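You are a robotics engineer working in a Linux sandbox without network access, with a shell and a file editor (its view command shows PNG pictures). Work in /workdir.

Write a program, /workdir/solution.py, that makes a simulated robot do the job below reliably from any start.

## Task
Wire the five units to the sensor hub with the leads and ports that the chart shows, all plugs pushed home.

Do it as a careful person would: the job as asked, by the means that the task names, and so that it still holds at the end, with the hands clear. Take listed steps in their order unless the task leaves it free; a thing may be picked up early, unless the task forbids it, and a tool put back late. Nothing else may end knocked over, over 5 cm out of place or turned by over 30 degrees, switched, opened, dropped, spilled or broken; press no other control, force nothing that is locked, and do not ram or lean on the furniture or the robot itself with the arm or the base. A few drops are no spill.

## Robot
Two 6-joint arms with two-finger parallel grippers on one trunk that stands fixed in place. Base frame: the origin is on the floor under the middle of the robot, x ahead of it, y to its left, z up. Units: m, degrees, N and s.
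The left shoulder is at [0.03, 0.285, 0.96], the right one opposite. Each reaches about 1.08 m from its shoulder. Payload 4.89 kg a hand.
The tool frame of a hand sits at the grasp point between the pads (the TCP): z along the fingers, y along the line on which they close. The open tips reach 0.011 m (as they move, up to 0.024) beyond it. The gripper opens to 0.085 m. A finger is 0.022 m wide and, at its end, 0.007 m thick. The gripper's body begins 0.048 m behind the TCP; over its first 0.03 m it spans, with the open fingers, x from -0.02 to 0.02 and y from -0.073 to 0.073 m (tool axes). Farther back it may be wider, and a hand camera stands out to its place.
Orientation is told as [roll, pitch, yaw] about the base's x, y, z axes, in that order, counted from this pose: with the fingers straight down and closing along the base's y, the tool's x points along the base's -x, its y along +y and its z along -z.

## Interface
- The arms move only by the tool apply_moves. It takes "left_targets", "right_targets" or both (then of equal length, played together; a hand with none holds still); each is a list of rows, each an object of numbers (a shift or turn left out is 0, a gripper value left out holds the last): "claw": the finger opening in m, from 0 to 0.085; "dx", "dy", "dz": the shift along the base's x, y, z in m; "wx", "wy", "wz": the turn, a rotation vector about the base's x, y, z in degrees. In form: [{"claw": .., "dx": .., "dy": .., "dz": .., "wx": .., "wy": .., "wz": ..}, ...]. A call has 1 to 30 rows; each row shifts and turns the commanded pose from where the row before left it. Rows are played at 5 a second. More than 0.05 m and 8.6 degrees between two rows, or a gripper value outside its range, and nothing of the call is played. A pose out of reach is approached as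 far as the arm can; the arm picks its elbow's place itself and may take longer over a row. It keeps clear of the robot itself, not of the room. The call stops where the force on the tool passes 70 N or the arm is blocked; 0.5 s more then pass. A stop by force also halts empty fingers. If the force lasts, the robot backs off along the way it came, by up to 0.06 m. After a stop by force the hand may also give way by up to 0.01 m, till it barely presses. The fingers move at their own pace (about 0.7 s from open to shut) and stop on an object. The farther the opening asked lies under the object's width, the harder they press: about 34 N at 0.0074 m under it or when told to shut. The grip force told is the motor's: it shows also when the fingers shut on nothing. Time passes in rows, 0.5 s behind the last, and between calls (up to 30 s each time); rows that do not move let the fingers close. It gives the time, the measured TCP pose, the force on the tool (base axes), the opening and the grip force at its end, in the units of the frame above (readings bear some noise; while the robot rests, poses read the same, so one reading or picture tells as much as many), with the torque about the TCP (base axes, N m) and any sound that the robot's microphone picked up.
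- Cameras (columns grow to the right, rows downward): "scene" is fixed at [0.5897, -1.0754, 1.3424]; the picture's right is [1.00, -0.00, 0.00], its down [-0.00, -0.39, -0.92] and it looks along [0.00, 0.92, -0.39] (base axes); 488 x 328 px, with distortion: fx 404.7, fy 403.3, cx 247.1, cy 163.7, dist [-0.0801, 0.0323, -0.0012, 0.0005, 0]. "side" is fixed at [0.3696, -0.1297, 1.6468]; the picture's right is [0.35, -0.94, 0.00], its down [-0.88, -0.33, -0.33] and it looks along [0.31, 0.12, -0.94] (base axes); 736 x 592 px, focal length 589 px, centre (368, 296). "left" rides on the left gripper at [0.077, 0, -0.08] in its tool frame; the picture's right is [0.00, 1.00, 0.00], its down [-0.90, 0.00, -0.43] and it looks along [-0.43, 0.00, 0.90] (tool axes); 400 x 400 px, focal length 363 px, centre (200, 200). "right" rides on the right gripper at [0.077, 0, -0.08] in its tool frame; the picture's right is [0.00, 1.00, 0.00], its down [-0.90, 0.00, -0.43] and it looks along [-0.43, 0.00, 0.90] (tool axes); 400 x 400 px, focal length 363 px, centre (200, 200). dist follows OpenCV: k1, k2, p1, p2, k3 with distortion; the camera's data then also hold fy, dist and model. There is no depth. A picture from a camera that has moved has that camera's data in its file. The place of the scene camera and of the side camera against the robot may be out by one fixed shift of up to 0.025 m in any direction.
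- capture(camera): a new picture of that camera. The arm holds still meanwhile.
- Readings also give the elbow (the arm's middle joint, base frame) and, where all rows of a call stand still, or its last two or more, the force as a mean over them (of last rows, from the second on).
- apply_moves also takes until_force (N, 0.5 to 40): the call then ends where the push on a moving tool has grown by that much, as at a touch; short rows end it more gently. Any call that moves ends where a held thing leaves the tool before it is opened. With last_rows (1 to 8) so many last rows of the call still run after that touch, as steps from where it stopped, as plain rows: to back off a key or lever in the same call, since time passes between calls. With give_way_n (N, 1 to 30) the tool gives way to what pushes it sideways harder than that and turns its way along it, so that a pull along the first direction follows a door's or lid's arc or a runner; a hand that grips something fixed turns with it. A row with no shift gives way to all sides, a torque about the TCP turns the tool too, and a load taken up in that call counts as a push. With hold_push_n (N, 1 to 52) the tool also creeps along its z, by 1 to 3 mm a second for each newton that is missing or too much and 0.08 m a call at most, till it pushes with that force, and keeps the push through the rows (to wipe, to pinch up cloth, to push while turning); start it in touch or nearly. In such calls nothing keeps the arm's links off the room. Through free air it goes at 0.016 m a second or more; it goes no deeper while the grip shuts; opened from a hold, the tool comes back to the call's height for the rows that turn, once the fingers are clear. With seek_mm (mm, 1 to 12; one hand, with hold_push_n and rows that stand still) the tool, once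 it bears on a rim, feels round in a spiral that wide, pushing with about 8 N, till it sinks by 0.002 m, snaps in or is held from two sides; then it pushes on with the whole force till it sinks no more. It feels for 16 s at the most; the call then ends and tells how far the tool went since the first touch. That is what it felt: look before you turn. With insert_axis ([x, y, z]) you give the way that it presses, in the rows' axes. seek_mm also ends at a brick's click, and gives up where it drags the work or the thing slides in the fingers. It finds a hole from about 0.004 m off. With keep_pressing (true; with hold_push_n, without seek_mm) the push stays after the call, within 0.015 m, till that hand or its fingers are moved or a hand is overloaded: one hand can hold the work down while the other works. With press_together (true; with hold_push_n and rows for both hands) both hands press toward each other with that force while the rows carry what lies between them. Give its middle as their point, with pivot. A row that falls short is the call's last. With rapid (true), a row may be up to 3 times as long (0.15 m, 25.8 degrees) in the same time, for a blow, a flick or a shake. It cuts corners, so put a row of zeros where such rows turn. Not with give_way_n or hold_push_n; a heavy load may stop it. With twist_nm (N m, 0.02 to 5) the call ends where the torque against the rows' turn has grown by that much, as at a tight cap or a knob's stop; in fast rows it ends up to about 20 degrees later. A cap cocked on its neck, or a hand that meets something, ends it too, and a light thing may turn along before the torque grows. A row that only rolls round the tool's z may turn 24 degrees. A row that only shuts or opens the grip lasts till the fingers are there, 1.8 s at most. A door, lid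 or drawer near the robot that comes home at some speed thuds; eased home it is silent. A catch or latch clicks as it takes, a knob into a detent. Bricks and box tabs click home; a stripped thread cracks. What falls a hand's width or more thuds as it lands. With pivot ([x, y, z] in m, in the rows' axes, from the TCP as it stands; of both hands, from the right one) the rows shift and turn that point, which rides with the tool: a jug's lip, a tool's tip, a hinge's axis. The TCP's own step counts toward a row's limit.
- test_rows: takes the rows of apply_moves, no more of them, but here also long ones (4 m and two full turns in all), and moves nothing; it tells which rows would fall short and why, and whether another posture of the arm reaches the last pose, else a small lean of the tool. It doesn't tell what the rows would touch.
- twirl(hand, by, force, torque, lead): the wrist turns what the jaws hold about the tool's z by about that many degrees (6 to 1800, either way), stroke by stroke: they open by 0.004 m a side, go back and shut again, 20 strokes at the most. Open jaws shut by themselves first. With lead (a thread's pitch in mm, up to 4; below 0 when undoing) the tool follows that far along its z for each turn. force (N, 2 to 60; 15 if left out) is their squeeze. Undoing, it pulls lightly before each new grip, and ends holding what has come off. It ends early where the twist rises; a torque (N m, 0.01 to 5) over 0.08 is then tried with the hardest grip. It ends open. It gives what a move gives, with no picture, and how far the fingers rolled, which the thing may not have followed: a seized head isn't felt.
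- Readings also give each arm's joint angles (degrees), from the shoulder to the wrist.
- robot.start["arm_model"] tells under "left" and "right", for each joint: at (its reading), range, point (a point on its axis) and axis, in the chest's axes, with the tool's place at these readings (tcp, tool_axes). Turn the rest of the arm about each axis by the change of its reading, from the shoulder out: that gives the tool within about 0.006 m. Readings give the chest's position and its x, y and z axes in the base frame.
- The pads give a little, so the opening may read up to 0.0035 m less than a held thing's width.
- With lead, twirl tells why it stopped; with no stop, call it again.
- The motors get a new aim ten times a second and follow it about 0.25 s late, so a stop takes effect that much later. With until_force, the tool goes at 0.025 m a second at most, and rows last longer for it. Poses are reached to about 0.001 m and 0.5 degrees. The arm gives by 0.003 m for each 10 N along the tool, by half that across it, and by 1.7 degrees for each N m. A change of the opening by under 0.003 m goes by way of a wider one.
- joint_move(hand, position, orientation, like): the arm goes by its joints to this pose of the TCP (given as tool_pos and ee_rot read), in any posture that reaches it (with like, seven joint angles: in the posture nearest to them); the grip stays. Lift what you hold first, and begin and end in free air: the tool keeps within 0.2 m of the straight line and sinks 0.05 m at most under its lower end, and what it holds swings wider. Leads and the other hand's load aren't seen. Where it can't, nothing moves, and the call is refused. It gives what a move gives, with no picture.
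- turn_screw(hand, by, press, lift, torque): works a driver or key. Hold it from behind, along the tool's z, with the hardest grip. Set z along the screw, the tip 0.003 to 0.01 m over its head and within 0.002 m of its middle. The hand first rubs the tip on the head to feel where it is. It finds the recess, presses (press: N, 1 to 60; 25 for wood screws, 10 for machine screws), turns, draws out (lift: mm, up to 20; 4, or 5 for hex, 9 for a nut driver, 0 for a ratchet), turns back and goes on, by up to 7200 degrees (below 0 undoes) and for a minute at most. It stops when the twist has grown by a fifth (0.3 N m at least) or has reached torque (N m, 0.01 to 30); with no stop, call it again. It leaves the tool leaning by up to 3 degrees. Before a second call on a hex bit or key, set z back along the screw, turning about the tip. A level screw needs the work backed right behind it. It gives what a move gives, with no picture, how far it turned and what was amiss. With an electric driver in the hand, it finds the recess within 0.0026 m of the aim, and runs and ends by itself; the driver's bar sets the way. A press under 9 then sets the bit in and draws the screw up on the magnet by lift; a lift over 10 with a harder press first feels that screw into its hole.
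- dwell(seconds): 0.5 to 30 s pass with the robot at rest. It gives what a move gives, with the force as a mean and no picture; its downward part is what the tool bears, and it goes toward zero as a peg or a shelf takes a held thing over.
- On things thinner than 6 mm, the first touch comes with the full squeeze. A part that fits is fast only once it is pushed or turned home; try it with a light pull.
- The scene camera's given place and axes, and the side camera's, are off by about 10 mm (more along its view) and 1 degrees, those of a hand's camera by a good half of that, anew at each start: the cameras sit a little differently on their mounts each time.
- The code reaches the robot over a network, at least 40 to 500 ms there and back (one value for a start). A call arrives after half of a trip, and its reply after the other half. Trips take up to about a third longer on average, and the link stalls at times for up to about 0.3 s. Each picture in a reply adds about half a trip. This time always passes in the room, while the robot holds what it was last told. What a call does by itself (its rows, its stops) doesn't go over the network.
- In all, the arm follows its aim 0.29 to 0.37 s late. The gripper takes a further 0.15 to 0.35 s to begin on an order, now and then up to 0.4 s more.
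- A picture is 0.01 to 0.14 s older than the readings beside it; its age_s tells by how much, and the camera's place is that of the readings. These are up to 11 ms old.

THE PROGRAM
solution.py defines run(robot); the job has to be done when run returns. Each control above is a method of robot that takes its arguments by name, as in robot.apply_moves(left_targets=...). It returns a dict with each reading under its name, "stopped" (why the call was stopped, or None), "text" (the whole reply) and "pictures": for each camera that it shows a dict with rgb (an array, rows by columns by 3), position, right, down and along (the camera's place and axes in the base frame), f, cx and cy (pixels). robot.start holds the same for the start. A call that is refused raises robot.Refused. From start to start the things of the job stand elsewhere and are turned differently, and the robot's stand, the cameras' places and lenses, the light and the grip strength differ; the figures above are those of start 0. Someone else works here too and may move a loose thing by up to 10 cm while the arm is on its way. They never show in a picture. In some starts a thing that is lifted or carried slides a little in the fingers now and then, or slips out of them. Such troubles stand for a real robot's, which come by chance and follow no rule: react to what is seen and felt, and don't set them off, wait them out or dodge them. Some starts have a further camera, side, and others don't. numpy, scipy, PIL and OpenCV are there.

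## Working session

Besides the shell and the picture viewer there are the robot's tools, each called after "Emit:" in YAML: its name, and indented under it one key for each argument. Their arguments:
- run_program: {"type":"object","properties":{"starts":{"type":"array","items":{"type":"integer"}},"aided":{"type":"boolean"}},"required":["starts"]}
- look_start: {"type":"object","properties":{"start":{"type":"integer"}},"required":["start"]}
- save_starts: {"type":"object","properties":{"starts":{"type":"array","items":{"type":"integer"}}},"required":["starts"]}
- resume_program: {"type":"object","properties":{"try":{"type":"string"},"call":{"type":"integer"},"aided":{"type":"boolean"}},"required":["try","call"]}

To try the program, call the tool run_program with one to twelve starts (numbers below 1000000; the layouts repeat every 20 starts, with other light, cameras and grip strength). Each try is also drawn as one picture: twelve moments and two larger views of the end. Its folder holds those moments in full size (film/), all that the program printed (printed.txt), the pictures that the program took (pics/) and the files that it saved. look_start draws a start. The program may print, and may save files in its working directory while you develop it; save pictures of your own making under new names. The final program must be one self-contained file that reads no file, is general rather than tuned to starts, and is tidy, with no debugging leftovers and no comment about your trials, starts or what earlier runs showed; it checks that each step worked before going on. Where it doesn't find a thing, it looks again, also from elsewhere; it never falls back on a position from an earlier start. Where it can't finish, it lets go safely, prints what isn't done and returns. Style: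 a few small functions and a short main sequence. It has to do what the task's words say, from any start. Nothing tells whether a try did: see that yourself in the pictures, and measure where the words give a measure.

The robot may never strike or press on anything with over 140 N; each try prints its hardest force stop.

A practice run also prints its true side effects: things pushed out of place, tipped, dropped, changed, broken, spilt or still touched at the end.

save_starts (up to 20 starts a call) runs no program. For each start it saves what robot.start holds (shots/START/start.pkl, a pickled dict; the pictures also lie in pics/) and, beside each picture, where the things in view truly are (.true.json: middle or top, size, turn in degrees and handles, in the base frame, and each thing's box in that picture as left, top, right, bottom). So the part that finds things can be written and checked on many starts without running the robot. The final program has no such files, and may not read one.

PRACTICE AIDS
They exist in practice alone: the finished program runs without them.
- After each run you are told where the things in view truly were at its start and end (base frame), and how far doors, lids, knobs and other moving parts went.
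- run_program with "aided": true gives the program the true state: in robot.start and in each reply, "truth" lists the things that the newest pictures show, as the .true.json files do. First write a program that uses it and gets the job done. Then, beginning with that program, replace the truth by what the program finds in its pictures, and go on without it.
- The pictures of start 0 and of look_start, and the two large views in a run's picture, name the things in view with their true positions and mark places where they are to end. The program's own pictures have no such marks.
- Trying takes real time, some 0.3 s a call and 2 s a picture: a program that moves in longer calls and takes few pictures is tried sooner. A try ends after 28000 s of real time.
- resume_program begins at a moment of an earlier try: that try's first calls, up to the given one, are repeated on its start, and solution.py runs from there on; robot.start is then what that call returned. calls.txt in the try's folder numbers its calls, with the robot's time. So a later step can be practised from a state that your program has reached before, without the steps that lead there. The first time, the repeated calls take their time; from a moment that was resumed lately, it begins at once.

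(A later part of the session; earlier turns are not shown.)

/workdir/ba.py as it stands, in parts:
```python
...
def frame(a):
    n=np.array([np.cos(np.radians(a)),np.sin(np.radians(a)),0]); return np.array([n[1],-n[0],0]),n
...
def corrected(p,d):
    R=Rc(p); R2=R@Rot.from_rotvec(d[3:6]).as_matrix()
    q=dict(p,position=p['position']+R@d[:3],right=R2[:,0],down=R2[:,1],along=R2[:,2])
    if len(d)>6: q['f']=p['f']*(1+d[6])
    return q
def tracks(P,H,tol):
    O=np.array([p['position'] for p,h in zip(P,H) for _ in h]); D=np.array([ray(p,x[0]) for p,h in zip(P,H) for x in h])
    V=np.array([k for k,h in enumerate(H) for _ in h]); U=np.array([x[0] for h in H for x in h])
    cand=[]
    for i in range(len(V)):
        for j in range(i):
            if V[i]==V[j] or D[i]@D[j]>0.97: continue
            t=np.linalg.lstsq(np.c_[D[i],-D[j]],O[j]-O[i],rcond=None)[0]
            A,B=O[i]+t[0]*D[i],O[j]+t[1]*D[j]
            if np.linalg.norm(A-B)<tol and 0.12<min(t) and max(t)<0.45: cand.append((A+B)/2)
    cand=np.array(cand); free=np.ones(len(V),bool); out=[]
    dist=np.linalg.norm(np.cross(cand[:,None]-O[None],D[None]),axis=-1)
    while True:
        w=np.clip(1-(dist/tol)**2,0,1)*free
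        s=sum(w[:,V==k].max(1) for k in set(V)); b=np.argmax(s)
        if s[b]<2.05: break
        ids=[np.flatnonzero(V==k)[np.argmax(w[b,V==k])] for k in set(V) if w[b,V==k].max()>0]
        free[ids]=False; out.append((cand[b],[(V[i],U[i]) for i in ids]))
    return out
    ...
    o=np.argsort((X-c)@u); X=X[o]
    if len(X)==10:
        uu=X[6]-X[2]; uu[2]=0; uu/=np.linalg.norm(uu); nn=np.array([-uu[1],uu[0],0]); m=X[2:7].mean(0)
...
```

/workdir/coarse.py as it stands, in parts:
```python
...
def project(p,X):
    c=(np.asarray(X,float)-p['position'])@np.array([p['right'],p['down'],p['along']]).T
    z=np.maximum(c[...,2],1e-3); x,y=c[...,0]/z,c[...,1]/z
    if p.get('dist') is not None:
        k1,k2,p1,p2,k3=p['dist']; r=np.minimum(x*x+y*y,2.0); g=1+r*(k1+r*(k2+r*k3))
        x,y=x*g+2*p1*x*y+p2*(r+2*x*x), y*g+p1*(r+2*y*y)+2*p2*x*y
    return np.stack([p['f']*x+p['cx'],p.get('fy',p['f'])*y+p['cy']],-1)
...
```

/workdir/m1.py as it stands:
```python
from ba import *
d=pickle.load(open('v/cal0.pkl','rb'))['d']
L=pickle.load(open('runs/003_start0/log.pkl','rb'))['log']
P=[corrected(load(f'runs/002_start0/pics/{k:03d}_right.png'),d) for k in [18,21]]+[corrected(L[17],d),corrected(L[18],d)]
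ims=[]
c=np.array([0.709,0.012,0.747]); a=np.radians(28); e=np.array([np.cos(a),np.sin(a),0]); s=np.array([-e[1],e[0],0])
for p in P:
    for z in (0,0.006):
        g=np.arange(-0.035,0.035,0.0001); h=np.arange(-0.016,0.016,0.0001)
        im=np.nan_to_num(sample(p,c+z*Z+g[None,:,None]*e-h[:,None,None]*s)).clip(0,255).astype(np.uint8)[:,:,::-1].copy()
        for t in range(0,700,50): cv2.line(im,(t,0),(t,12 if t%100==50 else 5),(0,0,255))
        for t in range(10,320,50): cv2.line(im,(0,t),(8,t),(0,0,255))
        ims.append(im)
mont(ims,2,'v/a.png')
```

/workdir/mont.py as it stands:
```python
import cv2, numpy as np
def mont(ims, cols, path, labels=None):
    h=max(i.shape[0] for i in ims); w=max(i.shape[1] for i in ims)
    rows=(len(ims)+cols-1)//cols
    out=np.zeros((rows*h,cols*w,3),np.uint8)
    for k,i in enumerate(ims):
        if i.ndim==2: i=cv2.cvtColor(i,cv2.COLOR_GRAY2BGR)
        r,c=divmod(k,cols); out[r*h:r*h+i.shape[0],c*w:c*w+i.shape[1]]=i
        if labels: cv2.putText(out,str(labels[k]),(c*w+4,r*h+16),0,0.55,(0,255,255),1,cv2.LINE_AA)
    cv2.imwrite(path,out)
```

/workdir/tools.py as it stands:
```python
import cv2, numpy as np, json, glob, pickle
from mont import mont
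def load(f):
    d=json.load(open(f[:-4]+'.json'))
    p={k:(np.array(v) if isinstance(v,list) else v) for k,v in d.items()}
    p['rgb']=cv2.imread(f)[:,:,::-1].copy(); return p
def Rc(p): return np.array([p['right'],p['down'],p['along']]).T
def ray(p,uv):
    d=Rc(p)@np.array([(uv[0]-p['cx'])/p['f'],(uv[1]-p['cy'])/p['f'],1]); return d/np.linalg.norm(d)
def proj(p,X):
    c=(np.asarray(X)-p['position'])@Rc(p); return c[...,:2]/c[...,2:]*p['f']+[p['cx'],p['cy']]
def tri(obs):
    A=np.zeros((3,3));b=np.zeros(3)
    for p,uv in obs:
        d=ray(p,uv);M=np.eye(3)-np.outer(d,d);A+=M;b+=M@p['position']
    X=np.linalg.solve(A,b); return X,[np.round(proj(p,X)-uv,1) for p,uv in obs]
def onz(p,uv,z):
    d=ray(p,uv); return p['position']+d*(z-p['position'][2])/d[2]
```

View /workdir/v/a.png

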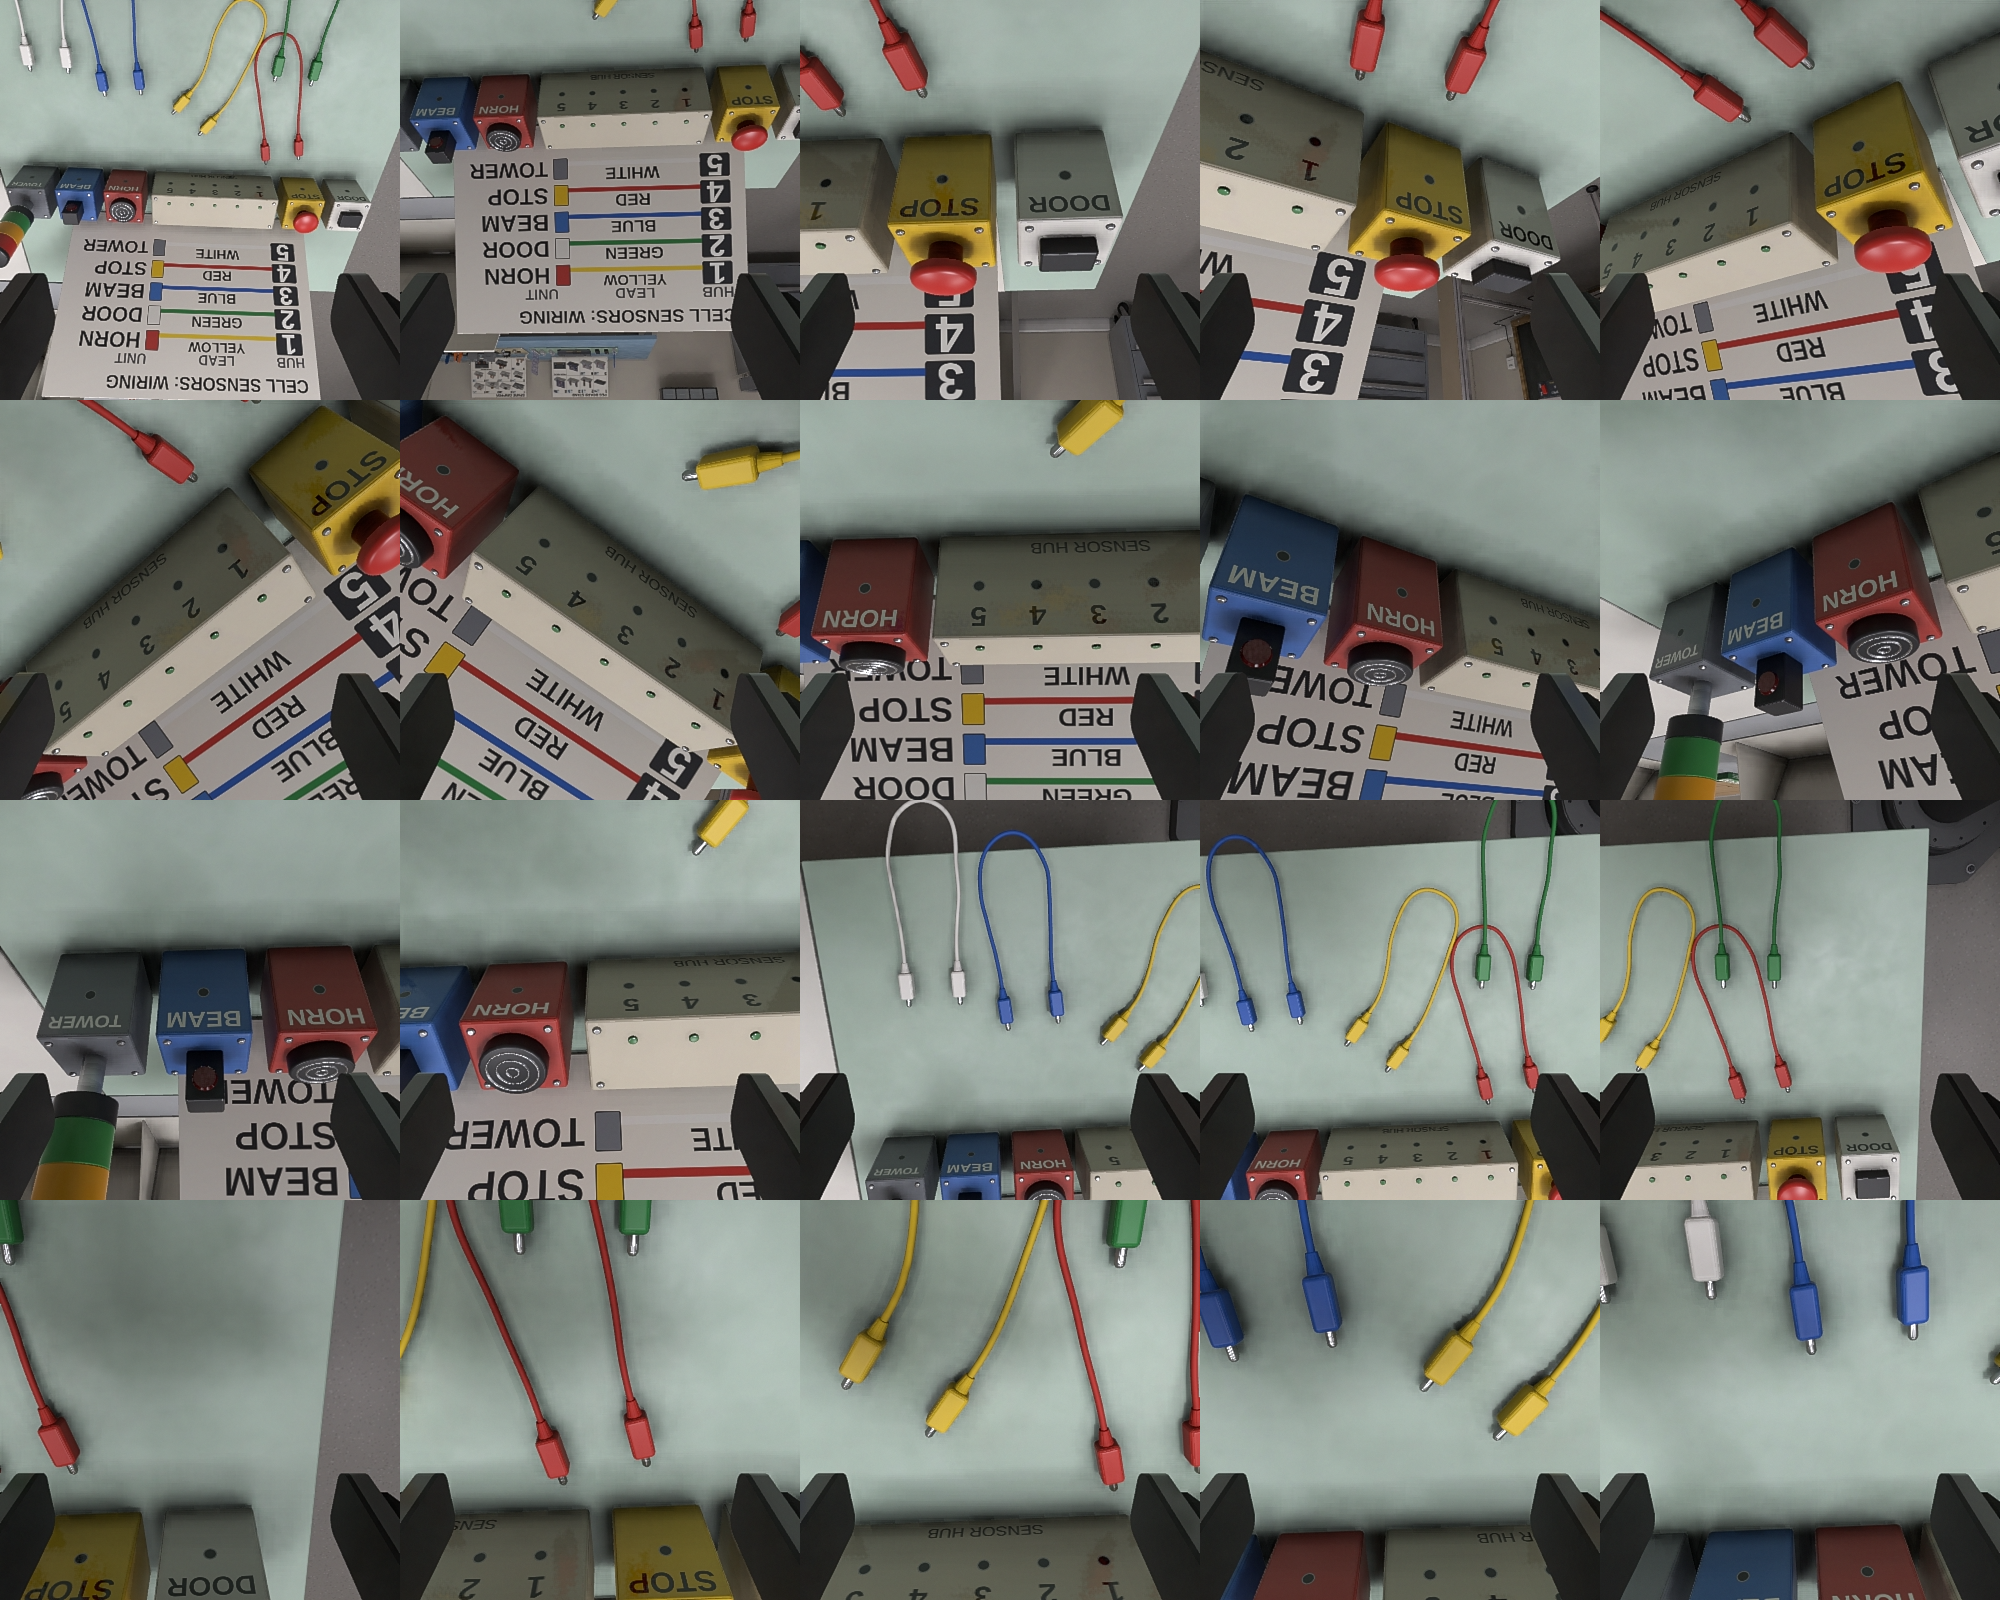

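```bash
cd /workdir; sed -i 's/if s\[b\]<2.05: break/if s[b]<1.2: break/; s/if len(X)==10:/pickle.dump(dict(d=d,X=X),open(f"v\/cal{k}.pkl","wb"))\n    if len(X)==10:/' ba.py; python3 ba.py | head -50; python3 m1.py && mv v/a.png v/plugrect.png
```

```text
0 [3, 6, 10, 12, 12, 12, 11, 8, 7, 10] 11 d [ 2.0419  4.4512 -7.6746] [ 0.2717 -0.3882 -0.0606] rms 0.81 sd [0.8279 1.0612 0.4996]
[[-0.2094  0.0125  0.7797]
 [-0.1344  0.0083  0.7799]
 [-0.0615  0.0048  0.7798]
 [-0.0255  0.0027  0.7798]
 [ 0.0104  0.0008  0.7798]
 [ 0.0464 -0.001   0.7798]
 [ 0.0824 -0.0029  0.7798]
 [ 0.1176  0.0167  0.7732]
 [ 0.1553 -0.0067  0.7799]
 [ 0.2302 -0.0107  0.7799]
 [ 0.305  -0.0149  0.7801]]
4 [3, 6, 7, 12, 9, 11, 10, 5, 6, 7] 10 d [ 4.5426 -2.0878 -4.8685] [-0.3121  0.1306 -0.2823] rms 0.19 sd [0.2121 0.3066 0.1368]
  u [-220.  -145.1  -72.   -36.     0.    36.    72.   145.   220.   295. ] 
  n [-0.3 -0.1 -0.   0.  -0.   0.  -0.   0.2  0.7  0.4] 
  z [780.1 779.8 780.  780.1 780.1 780.1 780.2 780.2 779.9 780.1] [2, 4, 6, 7, 6, 6, 6, 6, 4, 2] 44.914034578378654
6 [8, 6, 13, 13, 12, 10, 10, 7, 8, 13] 10 d [-2.8907  0.9858 -5.9073] [0.6627 0.4843 0.0505] rms 0.18 sd [0.1848 0.2672 0.1173]
  u [-220.1 -144.9  -72.   -36.    -0.    36.    72.   145.   220.   294.8] 
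  n [ 0.2 -0.1  0.  -0.1 -0.   0.1  0.   0.2  0.  -0.4] 
  z [779.5 779.7 779.7 779.8 779.8 779.7 779.7 779.5 779.5 779.8] [2, 4, 5, 7, 6, 6, 7, 6, 4, 2] 45.02630456205747
7 [3, 6, 8, 8, 10, 11, 11, 6, 6, 8] 10 d [ 2.9409 -0.0882  7.2335] [-0.1548 -0.4271 -0.1929] rms 0.14 sd [0.1432 0.1948 0.0994]
  u [-219.8 -145.1  -72.   -36.     0.    36.    72.   144.9  220.   295. ] 
  n [-0.2  0.2  0.  -0.  -0.1  0.   0.   0.3  0.3  0.2] 
  z [780.2 779.8 780.  779.9 780.  779.9 780.  779.9 779.9 779.9] [2, 4, 6, 6, 6, 6, 6, 6, 4, 2] 44.98679624981901
8 [9, 8, 13, 14, 13, 11, 11, 10, 5, 12] 10 d [2.5589 2.2712 5.2205] [ 0.6261  0.1009 -0.2308] rms 0.18 sd [0.1717 0.2661 0.1076]
  u [-219.9 -145.   -72.   -36.    -0.    36.    72.   145.   220.1  295.1] 
  n [-0.4 -0.3 -0.   0.1 -0.   0.  -0.   0.2  0.2  0.1] 
  z [780.2 780.2 780.  780.  780.  780.1 780.  780.  780.1 780. ] [2, 4, 5, 5, 6, 6, 7, 6, 3, 2] 44.945785397892884
13 [6, 4, 7, 7, 12, 10, 12, 5, 7, 8] 10 d [-1.9388  3.5442  2.2438] [-0.7176  0.2534  0.324 ] rms 0.17 sd [0.1948 0.2987 0.12  ]
  u [-219.9 -145.1  -72.   -36.1   -0.    36.1   72.1  145.   220.1  294.9] 
  n [-0.2 -0.   0.  -0.1  0.   0.   0.   0.1 -0.1 -0.2] 
  z [780.5 780.4 780.5 780.6 780.5 780.5 780.5 780.5 780.6 780.8] [2, 4, 6, 6, 6, 6, 6, 6, 4, 2] 44.96256735183632
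17 [5, 8, 10, 12, 14, 11, 13, 8, 7, 11] 10 d [-1.2539  0.5322 -9.4867] [-0.306  -0.0663  0.4091] rms 0.16 sd [0.1764 0.2451 0.1111]
  u [-219.8 -145.   -72.   -36.    -0.    36.    72.   145.1  220.1  294.9] 
  n [-0.3 -0.2  0.   0.  -0.  -0.   0.   0.1  0.  -0.6] 
  z [780.1 780.  779.9 779.9 779.9 780.  780.  780.1 780.2 780.5] [2, 4, 5, 7, 6, 6, 6, 6, 4, 2] 44.95651761439106
18 [7, 7, 13, 13, 13, 10, 11, 7, 6, 10] 10 d [0.7483 6.1133 5.8149] [-0.4909  0.7569  0.1411] rms 0.18 sd [0.1833 0.2554 0.1192]
  u [-219.9 -144.9  -71.9  -36.    -0.    36.    72.   145.   220.1  295. ] 
  n [-0.1 -0.   0.   0.  -0.  -0.   0.   0.1 -0.1 -0.4] 
  z [779.5 779.4 779.4 779.3 779.2 779.2 779.1 779.  779.1 779.3] [2, 3, 4, 6, 6, 6, 6, 6, 4, 2] 45.00251249571151
```

View /workdir/v/plugrect.png

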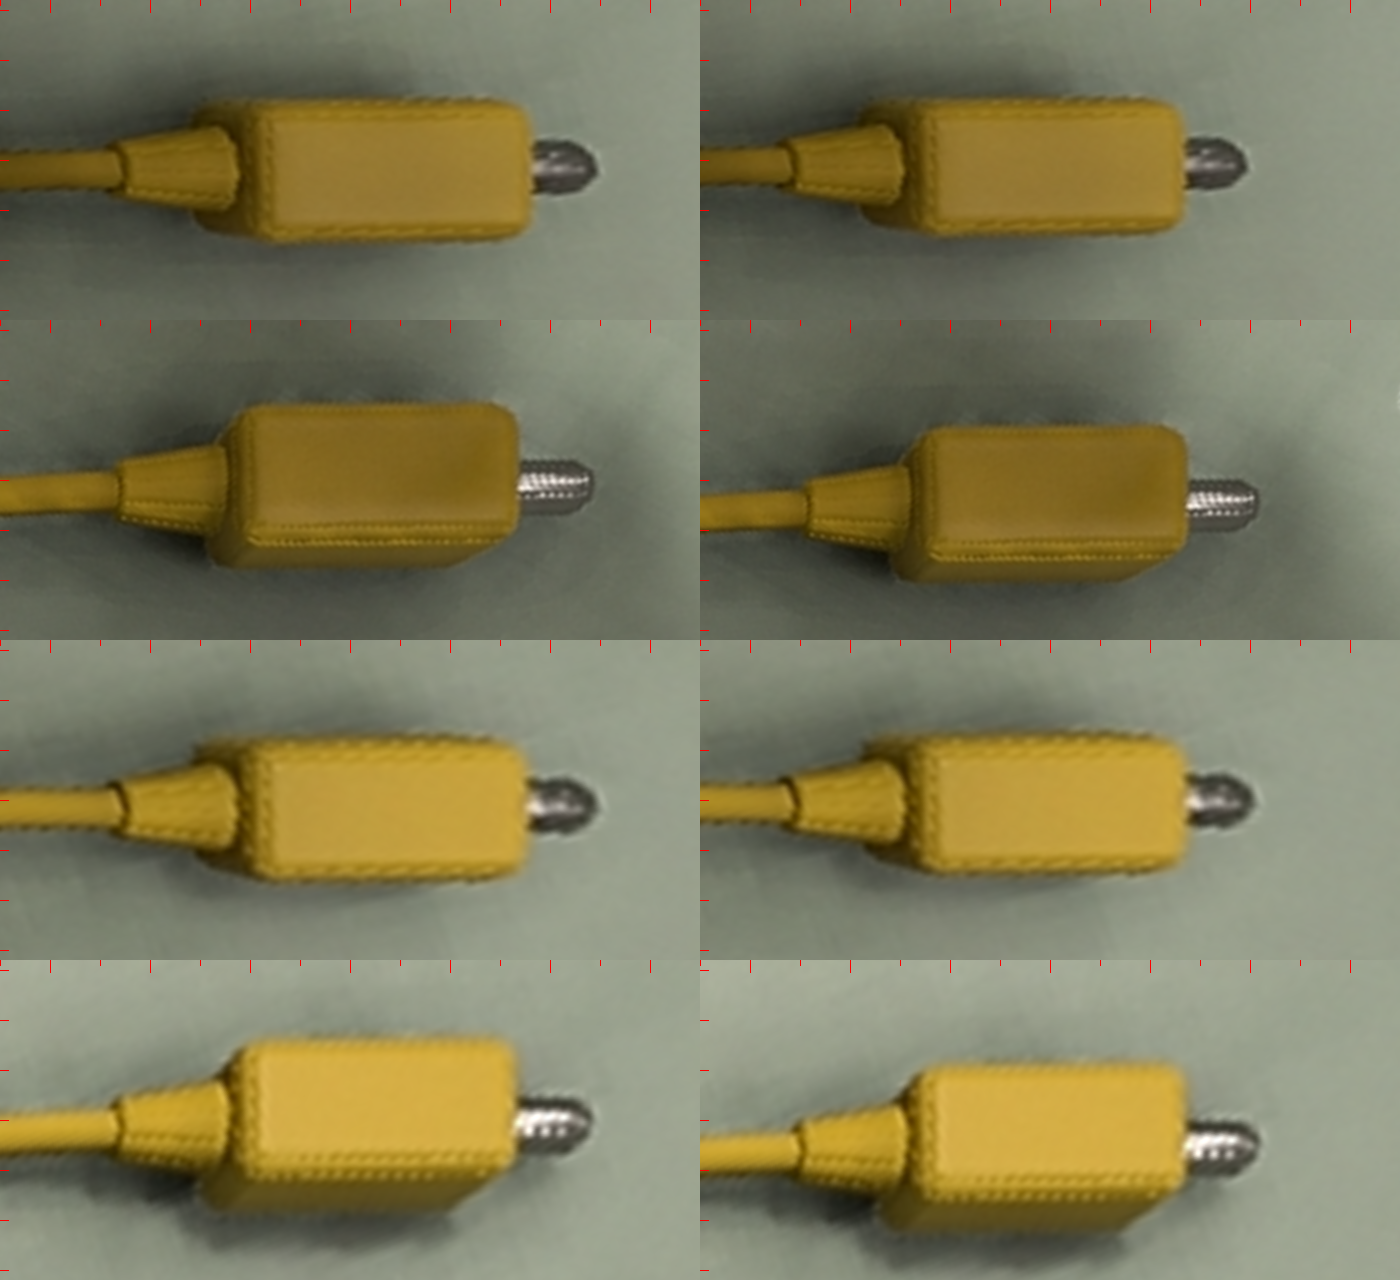

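```bash
cd /workdir
cat > m2.py <<'E'
from ba import *
def truth(k):
    th={}
    for f in glob.glob(f'shots/{k}/pics/*.true.json'):
        for t in json.load(open(f))['things']:
            if 'plug' in t['name']: th[tuple(t['centre'])]=t
    return list(th.values())
def chroma(rgb):
    l=np.log(cv2.GaussianBlur(rgb.astype(np.float32),(0,0),0.6)+8); return np.stack([l[...,0]-l[...,1],l[...,2]-l[...,1],l[...,1]],-1)
if __name__=='__main__':
  ims=[]
  for k in [0,4,6,7,8,13,17,18]:
    cal=pickle.load(open(f'v/cal{k}.pkl','rb'))
    L=[corrected(p,cal['d']) for p in pickle.load(open(f'runs/003_start{k}/log.pkl','rb'))['log']]
    mats=[np.median(chroma(p['rgb'])[60:250,60:340].reshape(-1,3),0) for p in L[12:]]
    mat=np.median(mats,0)
    print(k,'mat',mat,'sd',np.std(mats,0))
    plot=np.zeros((400,400,3),np.uint8)
    for p in L[12:]:
        c=chroma(p['rgb'])[:270]-mat
        x=(c[...,0]*110+200).clip(0,399).astype(int); y=(c[...,1]*110+240).clip(0,399).astype(int)
        plot[y,x]=p['rgb'][:270,:,::-1]
    cv2.line(plot,(200,0),(200,400),(60,60,60)); cv2.line(plot,(0,240),(400,240),(60,60,60))
    for t in (-1,-.5,.5,1): cv2.circle(plot,(int(200+110*t),240),2,(255,255,255)); cv2.circle(plot,(200,int(240+110*t)),2,(255,255,255))
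    ims.append(plot)
    if k in(0,6,7,13):
        c=chroma(L[-1]['rgb'])-mat
        ims.append(np.dstack([(c[...,1]*600+128).clip(0,255),(c[...,2]*200+128).clip(0,255),(c[...,0]*600+128).clip(0,255)]).astype(np.uint8))
  mont(ims,4,'v/chroma.png')
E
python3 m2.py
```

```text
0 mat [-0.0374 -0.119   5.0743] sd [0.0025 0.0036 0.0563]
4 mat [-0.0676 -0.1398  5.0149] sd [0.0035 0.0051 0.0709]
6 mat [-0.1093 -0.0701  4.9891] sd [0.0038 0.004  0.1129]
7 mat [-0.0419 -0.1745  5.141 ] sd [0.0022 0.0027 0.0517]
8 mat [-0.0789 -0.0476  5.1428] sd [0.0019 0.0027 0.0634]
13 mat [-0.0362 -0.1277  5.0266] sd [0.0024 0.0032 0.0671]
17 mat [-0.0807 -0.1131  5.2624] sd [0.0028 0.0022 0.0769]
18 mat [-0.1537 -0.0265  5.1661] sd [0.0031 0.0027 0.0571]
```

View /workdir/v/chroma.png

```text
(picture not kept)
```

```bash
cd /workdir; ls . v runs; cat > m3.py <<'E'
from m2 import *
ims=[]
for k in [0,6,7,17,18,8]:
    cal=pickle.load(open(f'v/cal{k}.pkl','rb'))
    L=[corrected(p,cal['d']) for p in pickle.load(open(f'runs/003_start{k}/log.pkl','rb'))['log']]
    mat=np.median([np.median(chroma(p['rgb'])[60:250,60:340].reshape(-1,3),0) for p in L[12:]],0)
    t=[t for t in truth(k) if 'white' in t['name']][-1]
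    p=min(L[15:],key=lambda p:np.linalg.norm(project(p,t['centre'])-[200,150]))
    x,y=project(p,t['centre']).astype(int); x=np.clip(x,50,350); y=np.clip(y,50,350)
    c=(chroma(p['rgb'])-mat)[y-50:y+50,x-50:x+50]
    z=lambda a:cv2.resize(a.clip(0,255).astype(np.uint8),None,fx=2.4,fy=2.4,interpolation=cv2.INTER_NEAREST)
    ims.append([z(p['rgb'][y-50:y+50,x-50:x+50,::-1]),z(c[...,0]*1200+60),z(c[...,1]*1200+60)])
    print(k,'plug',np.median(c[46:54,46:54].reshape(-1,3),0),'bg',np.median(c[:10].reshape(-1,3),0),c[:10].reshape(-1,3).std(0))
mont([i[j] for j in range(3) for i in ims],6,'v/white.png')
E
python3 m3.py
```

```text
.:
ba.py
coarse.py
m1.py
m2.py
mont.py
pics
runs
shots
solution.py
start0
tools.py
v

runs:
002_start0
003_start0
003_start13
003_start17
003_start18
003_start4
003_start6
003_start7
003_start8

v:
cal0.pkl
cal13.pkl
cal17.pkl
cal18.pkl
cal4.pkl
cal6.pkl
cal7.pkl
cal8.pkl
chroma.png
plugrect.png
scene0.png
side0.png
side1.png
side2.png
side3.png
side4.png
0 plug [0.102  0.0441 0.0673] bg [-0.0055 -0.0136 -0.2051] [0.0293 0.0138 0.1929]
6 plug [ 0.1041  0.0449 -0.0184] bg [-0.0056 -0.0083 -0.2908] [0.0289 0.0152 0.1651]
7 plug [0.0972 0.0466 0.1688] bg [ 0.0011 -0.018  -0.1816] [0.0276 0.0163 0.2399]
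17 plug [0.0964 0.0407 0.0146] bg [-0.0111 -0.0167 -0.2134] [0.0286 0.0155 0.1287]
18 plug [0.1006 0.0469 0.2481] bg [-0.0044 -0.0025 -0.1088] [0.0272 0.011  0.1793]
8 plug [0.1026 0.0423 0.1051] bg [-0.0051 -0.0046 -0.1134] [0.0391 0.0192 0.1946]
```

View /workdir/v/white.png

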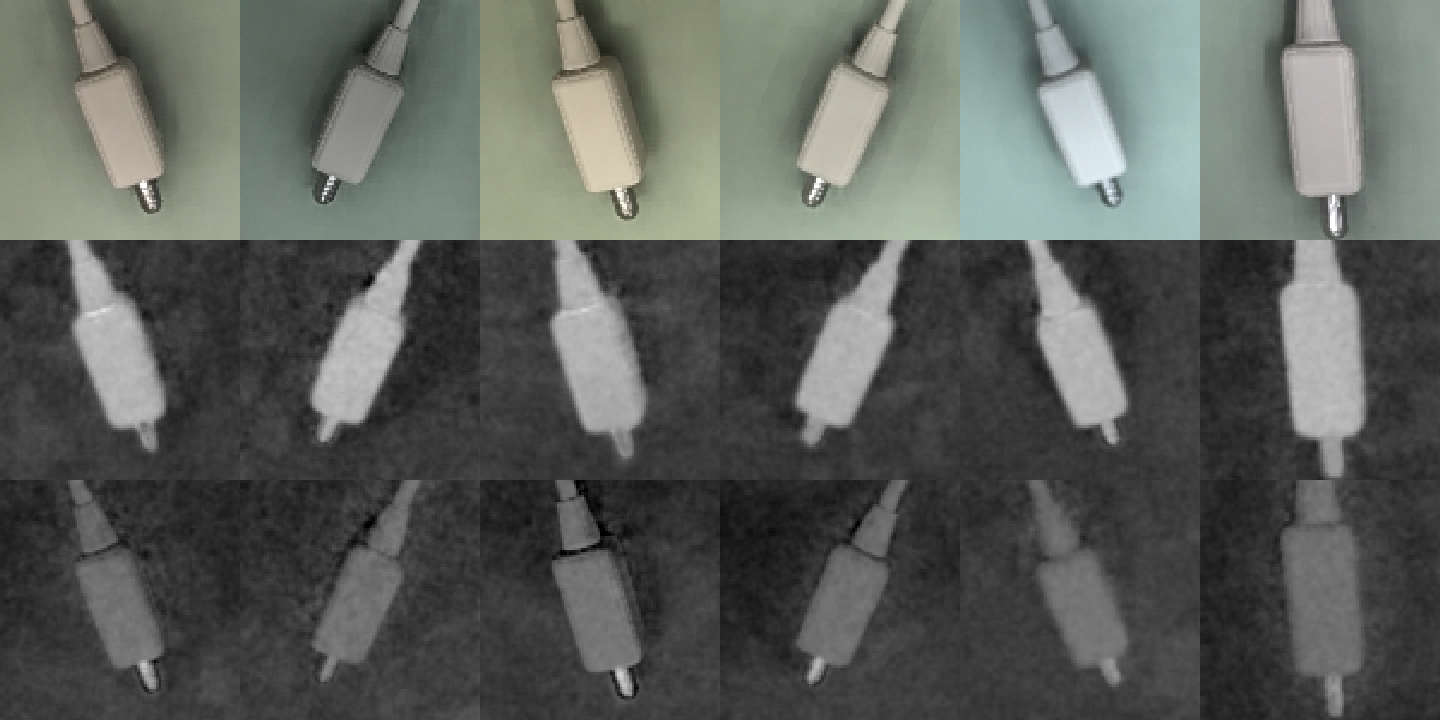

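```bash
cd /workdir; cat > plug.py <<'E'
from m2 import *
import itertools, time
from scipy.special import expit
COLOURS=('red','yellow','green','blue','white')
def classify(p,mat):
    a,b,l=cv2.split(chroma(p['rgb'])-mat.astype(np.float32))
    lab=np.zeros(a.shape,np.uint8)
    lab[(a>0.055)&(a<0.17)&(b>-0.03)&(b<0.13)&(l>-0.85)]=5
    lab[(b>0.27)&(a<0.08)]=4
    lab[(a<-0.27)&(b<-0.1)]=3
    lab[(b<-0.4)&(a>0)]=2
    lab[(a>0.42)&(b>-0.45)]=1
    lab[l<-2.0]=0
    return lab
def ring(x,r): 
    t=np.arange(12)*np.pi/6
    return np.c_[np.full(12,x),r*np.cos(t),r*np.sin(t)]
_d=np.array([d/np.linalg.norm(d) for d in itertools.product((0,1),repeat=3) if any(d)])
BODY=np.concatenate([(np.array([0.011,0.005,0.005])+0.002*_d)*s for s in itertools.product((-1,1),repeat=3)])
BOOT=np.r_[ring(-0.013,0.0045),ring(-0.0235,0.003)]
PIN=np.r_[ring(0.013,0.0025),ring(0.0225,0.0025),ring(0.024,0.0013)]
STUB=np.r_[ring(-0.023,0.002),ring(-0.036,0.002)]
def outline_distance(p,parts,pos,R,px):
    best=np.inf
    for part in parts:
        uv=project(p,pos+part@R.T)
        h=uv[cv2.convexHull(uv.astype(np.float32),returnPoints=False)[:,0]]
        e=np.roll(h,-1,0)-h; nrm=np.c_[e[:,1],-e[:,0]]/(np.linalg.norm(e,axis=1)[:,None]+1e-9)
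        best=np.minimum(best,(px@nrm.T-(h*nrm).sum(1)).max(1))
    return best
def plug_rot(x): return Rot.from_euler('xyz',[x[5],-x[4],x[3]]).as_matrix()
def crop(p,colour,pos,reach=0.034):
    k=COLOURS.index(colour)+1
    s=p['f']/((pos-p['position'])@p['along']); c=project(p,pos); h,w=p['lab'].shape
    x0,y0=np.maximum(c-reach*s*1.15,0).astype(int); x1,y1=np.clip(c+reach*s*1.15,0,[w,h]).astype(int)
    yy,xx=np.mgrid[y0:max(y0,y1),x0:max(x0,x1)]; lab=p['lab'][yy,xx].ravel()
    known=(lab==0)|(lab==k)|(lab==5)
    return np.c_[xx.ravel(),yy.ravel()].astype(float),lab==k,known,s/1000
def fit_plug(pics,colour,x0,sd):
    solid=[BODY,BOOT]+[PIN]*(colour=='white'); x=np.array(x0,float); sd=np.array(sd); free=sd>0
    for soft in (1.2,0.5,0.25):
        data=[]
        for p in pics:
            px,own,known,s=crop(p,colour,x[:3])
            m=known&(np.abs(outline_distance(p,solid,x[:3],plug_rot(x),px))<s*(1+3*soft))
            data.append((p,px[m],own[m],max(soft*s,0.5),s))
        def res(v):
            y=x.copy(); y[free]+=v*sd[free]; R=plug_rot(y)
            return np.concatenate([(expit(-outline_distance(p,solid+[STUB],y[:3],R,px)/w)-own)/s for p,px,own,w,s in data]+[(y-x0)[free]/sd[free]])
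        x[free]+=least_squares(res,np.zeros(free.sum()),max_nfev=8,xtol=1e-3,ftol=1e-3).x*sd[free]
    return x
def match(p,colour,x):
    px,own,known,s=crop(p,colour,x[:3]); R=plug_rot(x)
    d=outline_distance(p,[BODY,BOOT],x[:3],R,px); e=outline_distance(p,[BODY,BOOT,STUB]+[PIN]*(colour=='white'),x[:3],R,px)
    ins=d<-0.4*s; out=(e>0.4*s)&(d<3*s)
    area=sum(cv2.contourArea(cv2.convexHull(project(p,x[:3]+b@R.T).astype(np.float32))) for b in (BODY,))
    seen=(ins&own).sum()/area
    return (ins&own).sum()/max(1,(ins&known).sum())-(out&own).sum()/max(1,(out&known).sum()),seen
def find_plugs(p,colour,o,u,n):
    g=o+np.arange(-0.42,0.5,0.002)[None,:,None]*u+np.arange(-0.45,-0.004,0.002)[:,None,None]*n+0.008*Z
    uv=project(p,g).astype(np.float32)
    m=cv2.remap((p['lab']==COLOURS.index(colour)+1).astype(np.float32),uv[...,0],uv[...,1],cv2.INTER_LINEAR)
    b=ndi.gaussian_filter(m,2.5); wide=ndi.uniform_filter(m,21)
    out=[]
    for i,j in zip(*np.nonzero((b>0.5)&(wide<0.55)&(b==ndi.maximum_filter(b,9)))):
        pos=g[i,j]-0.001*Z
        yaw=max(np.arange(18)*np.pi/9,key=lambda a:match(p,colour,np.r_[pos,a,0,0])[0])
        fits=[fit_plug([p],colour,np.r_[pos,a,0,0],[.01,.01,0,.5,0,0]) for a in (yaw,yaw+np.pi)]
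        q=[match(p,colour,x) for x in fits]
        k=int(q[1][0]>q[0][0]); out.append((fits[k],q[k],q[1-k][0]))
    return out
def draw(im,p,x,col=(255,0,255),z=1):
    for part in (BODY,BOOT,PIN):
        uv=(project(p,x[:3]+part@plug_rot(x).T)+0.5)*z-0.5
        cv2.polylines(im,[(cv2.convexHull(uv.astype(np.float32))*16).astype(np.int32)],True,col,1,cv2.LINE_AA,4)
if __name__=='__main__':
  for k in [0,4,6,7,8,13,17,18]:
    cal=pickle.load(open(f'v/cal{k}.pkl','rb'))
    L=[corrected(p,cal['d']) for p in pickle.load(open(f'runs/003_start{k}/log.pkl','rb'))['log']]
    mat=np.median([np.median(chroma(p['rgb'])[60:250,60:340].reshape(-1,3),0) for p in L[12:]],0)
    u,n=frame(45); X=cal['X']; X=X[np.abs(X[:,2]-0.78)<0.002]; o=X[np.argsort(X@u)][4]-0.04*Z
    th=truth(k); t0=time.time(); rows=[]; found=set()
    for ip,p in enumerate(L[12:]):
        p['lab']=classify(p,mat)
        for c in COLOURS:
            for x,q,q2 in find_plugs(p,c,o,u,n):
                t=min([t for t in th if c in t['name']],key=lambda t:np.linalg.norm(x[:3]-t['centre']))
                e=(x[:2]-t['centre'][:2])*1000; ea=(np.degrees(x[3])-90-t['yaw']+180)%360-180
                good=np.linalg.norm(e)<2 and abs(ea)<3
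                if good: rows.append([*e,ea,*q,q[0]-q2]); 
                if good and ip<3: found.add(tuple(t['centre']))
                if not good and q[0]>0.7 and q[1]>0.5: print('   bad',k,ip,c,e.round(1),round(ea),np.round(q,2),round(q2,2),project(p,x[:3]).round())
    r=np.array(rows); print(k,len(found),len(r),'mean',r.mean(0).round(2),'sd',r[:,:3].std(0).round(2),'min',r[:,3:].min(0).round(2),round(time.time()-t0,1))
E
python3 plug.py
```

```text
0 10 42 mean [ 0.65 -0.16  0.08  0.96  1.04  0.19] sd [0.31 0.42 0.83] min [0.83 0.88 0.08] 22.6
   bad 4 0 blue [1.  1.9] 0 [0.98 1.03] 0.79 [191. 300.]
   bad 4 1 blue [2.1 1.5] -1 [0.96 1.02] 0.77 [ 90. 286.]
4 9 41 mean [0.51 0.93 0.15 0.97 1.02 0.17] sd [0.52 0.39 0.77] min [0.92 0.45 0.09] 25.9
   bad 6 1 green [-2.4 -1.7] 0 [0.88 0.95] 0.69 [358. 259.]
   bad 6 2 yellow [-0.1 -1.7] -3 [0.92 0.79] 0.77 [  4. 294.]
   bad 6 7 yellow [-2.6 -3. ] 3 [0.78 0.81] 0.75 [370. 269.]
6 10 40 mean [ 0.12 -0.53 -0.01  0.96  0.96  0.17] sd [0.41 0.56 0.74] min [0.69 0.34 0.05] 25.0
7 10 38 mean [0.75 0.46 0.2  0.96 0.97 0.17] sd [0.48 0.35 0.73] min [0.65 0.46 0.09] 25.8
   bad 8 1 white [-323.2  124.1] -8 [0.78 0.95] 0.64 [299.  23.]
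   bad 8 5 red [-1.5  1.3] 2 [0.96 0.56] 0.73 [398. 243.]
8 10 40 mean [-0.75  0.48 -0.11  0.97  0.99  0.19] sd [0.46 0.33 0.8 ] min [0.93 0.31 0.07] 25.7
   bad 13 0 yellow [2.  1.4] 1 [0.97 1.02] 0.79 [294. 289.]
   bad 13 0 blue [1.7 1.6] 0 [0.99 1.07] 0.77 [274. 223.]
   bad 13 0 blue [1.9 1.9] 0 [1.   1.07] 0.78 [228. 241.]
   bad 13 0 white [2.6 0.7] -1 [0.95 1.01] 0.85 [124. 287.]
   bad 13 1 red [2.2 1.6] -91 [0.98 1.06] 0.78 [281. 257.]
   bad 13 1 red [1.9 1.9] 39 [0.99 1.06] 0.78 [324. 271.]
   bad 13 1 yellow [2.4 1.4] 0 [0.99 1.05] 0.8 [191. 288.]
   bad 13 1 yellow [2.4 1.1] 0 [0.98 1.05] 0.82 [145. 294.]
   bad 13 1 blue [2.2 1.3] -1 [0.96 1.05] 0.73 [115. 227.]
   bad 13 1 blue [2.1 1.7] -1 [0.98 1.06] 0.76 [ 72. 245.]
   bad 13 2 red [2.2 0.9] -90 [0.99 1.04] 0.8 [134. 254.]
   bad 13 2 red [1.9 1.5] 38 [0.99 1.05] 0.76 [178. 268.]
   bad 13 3 red [1.2 0.7] 38 [0.98 1.02] 0.81 [ 57. 231.]
   bad 13 4 red [1.4 0.4] -89 [0.97 1.03] 0.79 [134. 210.]
   bad 13 4 red [1.1 1. ] 39 [0.97 1.03] 0.78 [218. 234.]
   bad 13 5 red [0.9 0.7] -92 [0.96 1.07] 0.81 [311. 207.]
   bad 13 5 red [0.9 1.3] 36 [0.96 0.8 ] 0.84 [387. 233.]
13 3 20 mean [1.05 0.84 0.22 0.94 0.99 0.17] sd [0.49 0.41 0.7 ] min [0.63 0.68 0.06] 25.5
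   bad 17 0 white [-322.4   33.3] 45 [0.85 0.57] 0.8 [399.  37.]
17 10 40 mean [-0.08  0.62  0.01  0.97  1.02  0.18] sd [0.46 0.34 1.11] min [0.93 0.68 0.08] 22.8
   bad 18 1 white [-387.8  127.3] 0 [0.78 0.94] 0.66 [378.  31.]
   bad 18 2 white [-460.5  202.6] -1 [0.81 0.92] 0.71 [309.  25.]
18 10 44 mean [-0.17 -0.08 -0.16  0.96  1.01  0.18] sd [0.32 0.46 1.  ] min [0.88 0.33 0.09] 32.5
```

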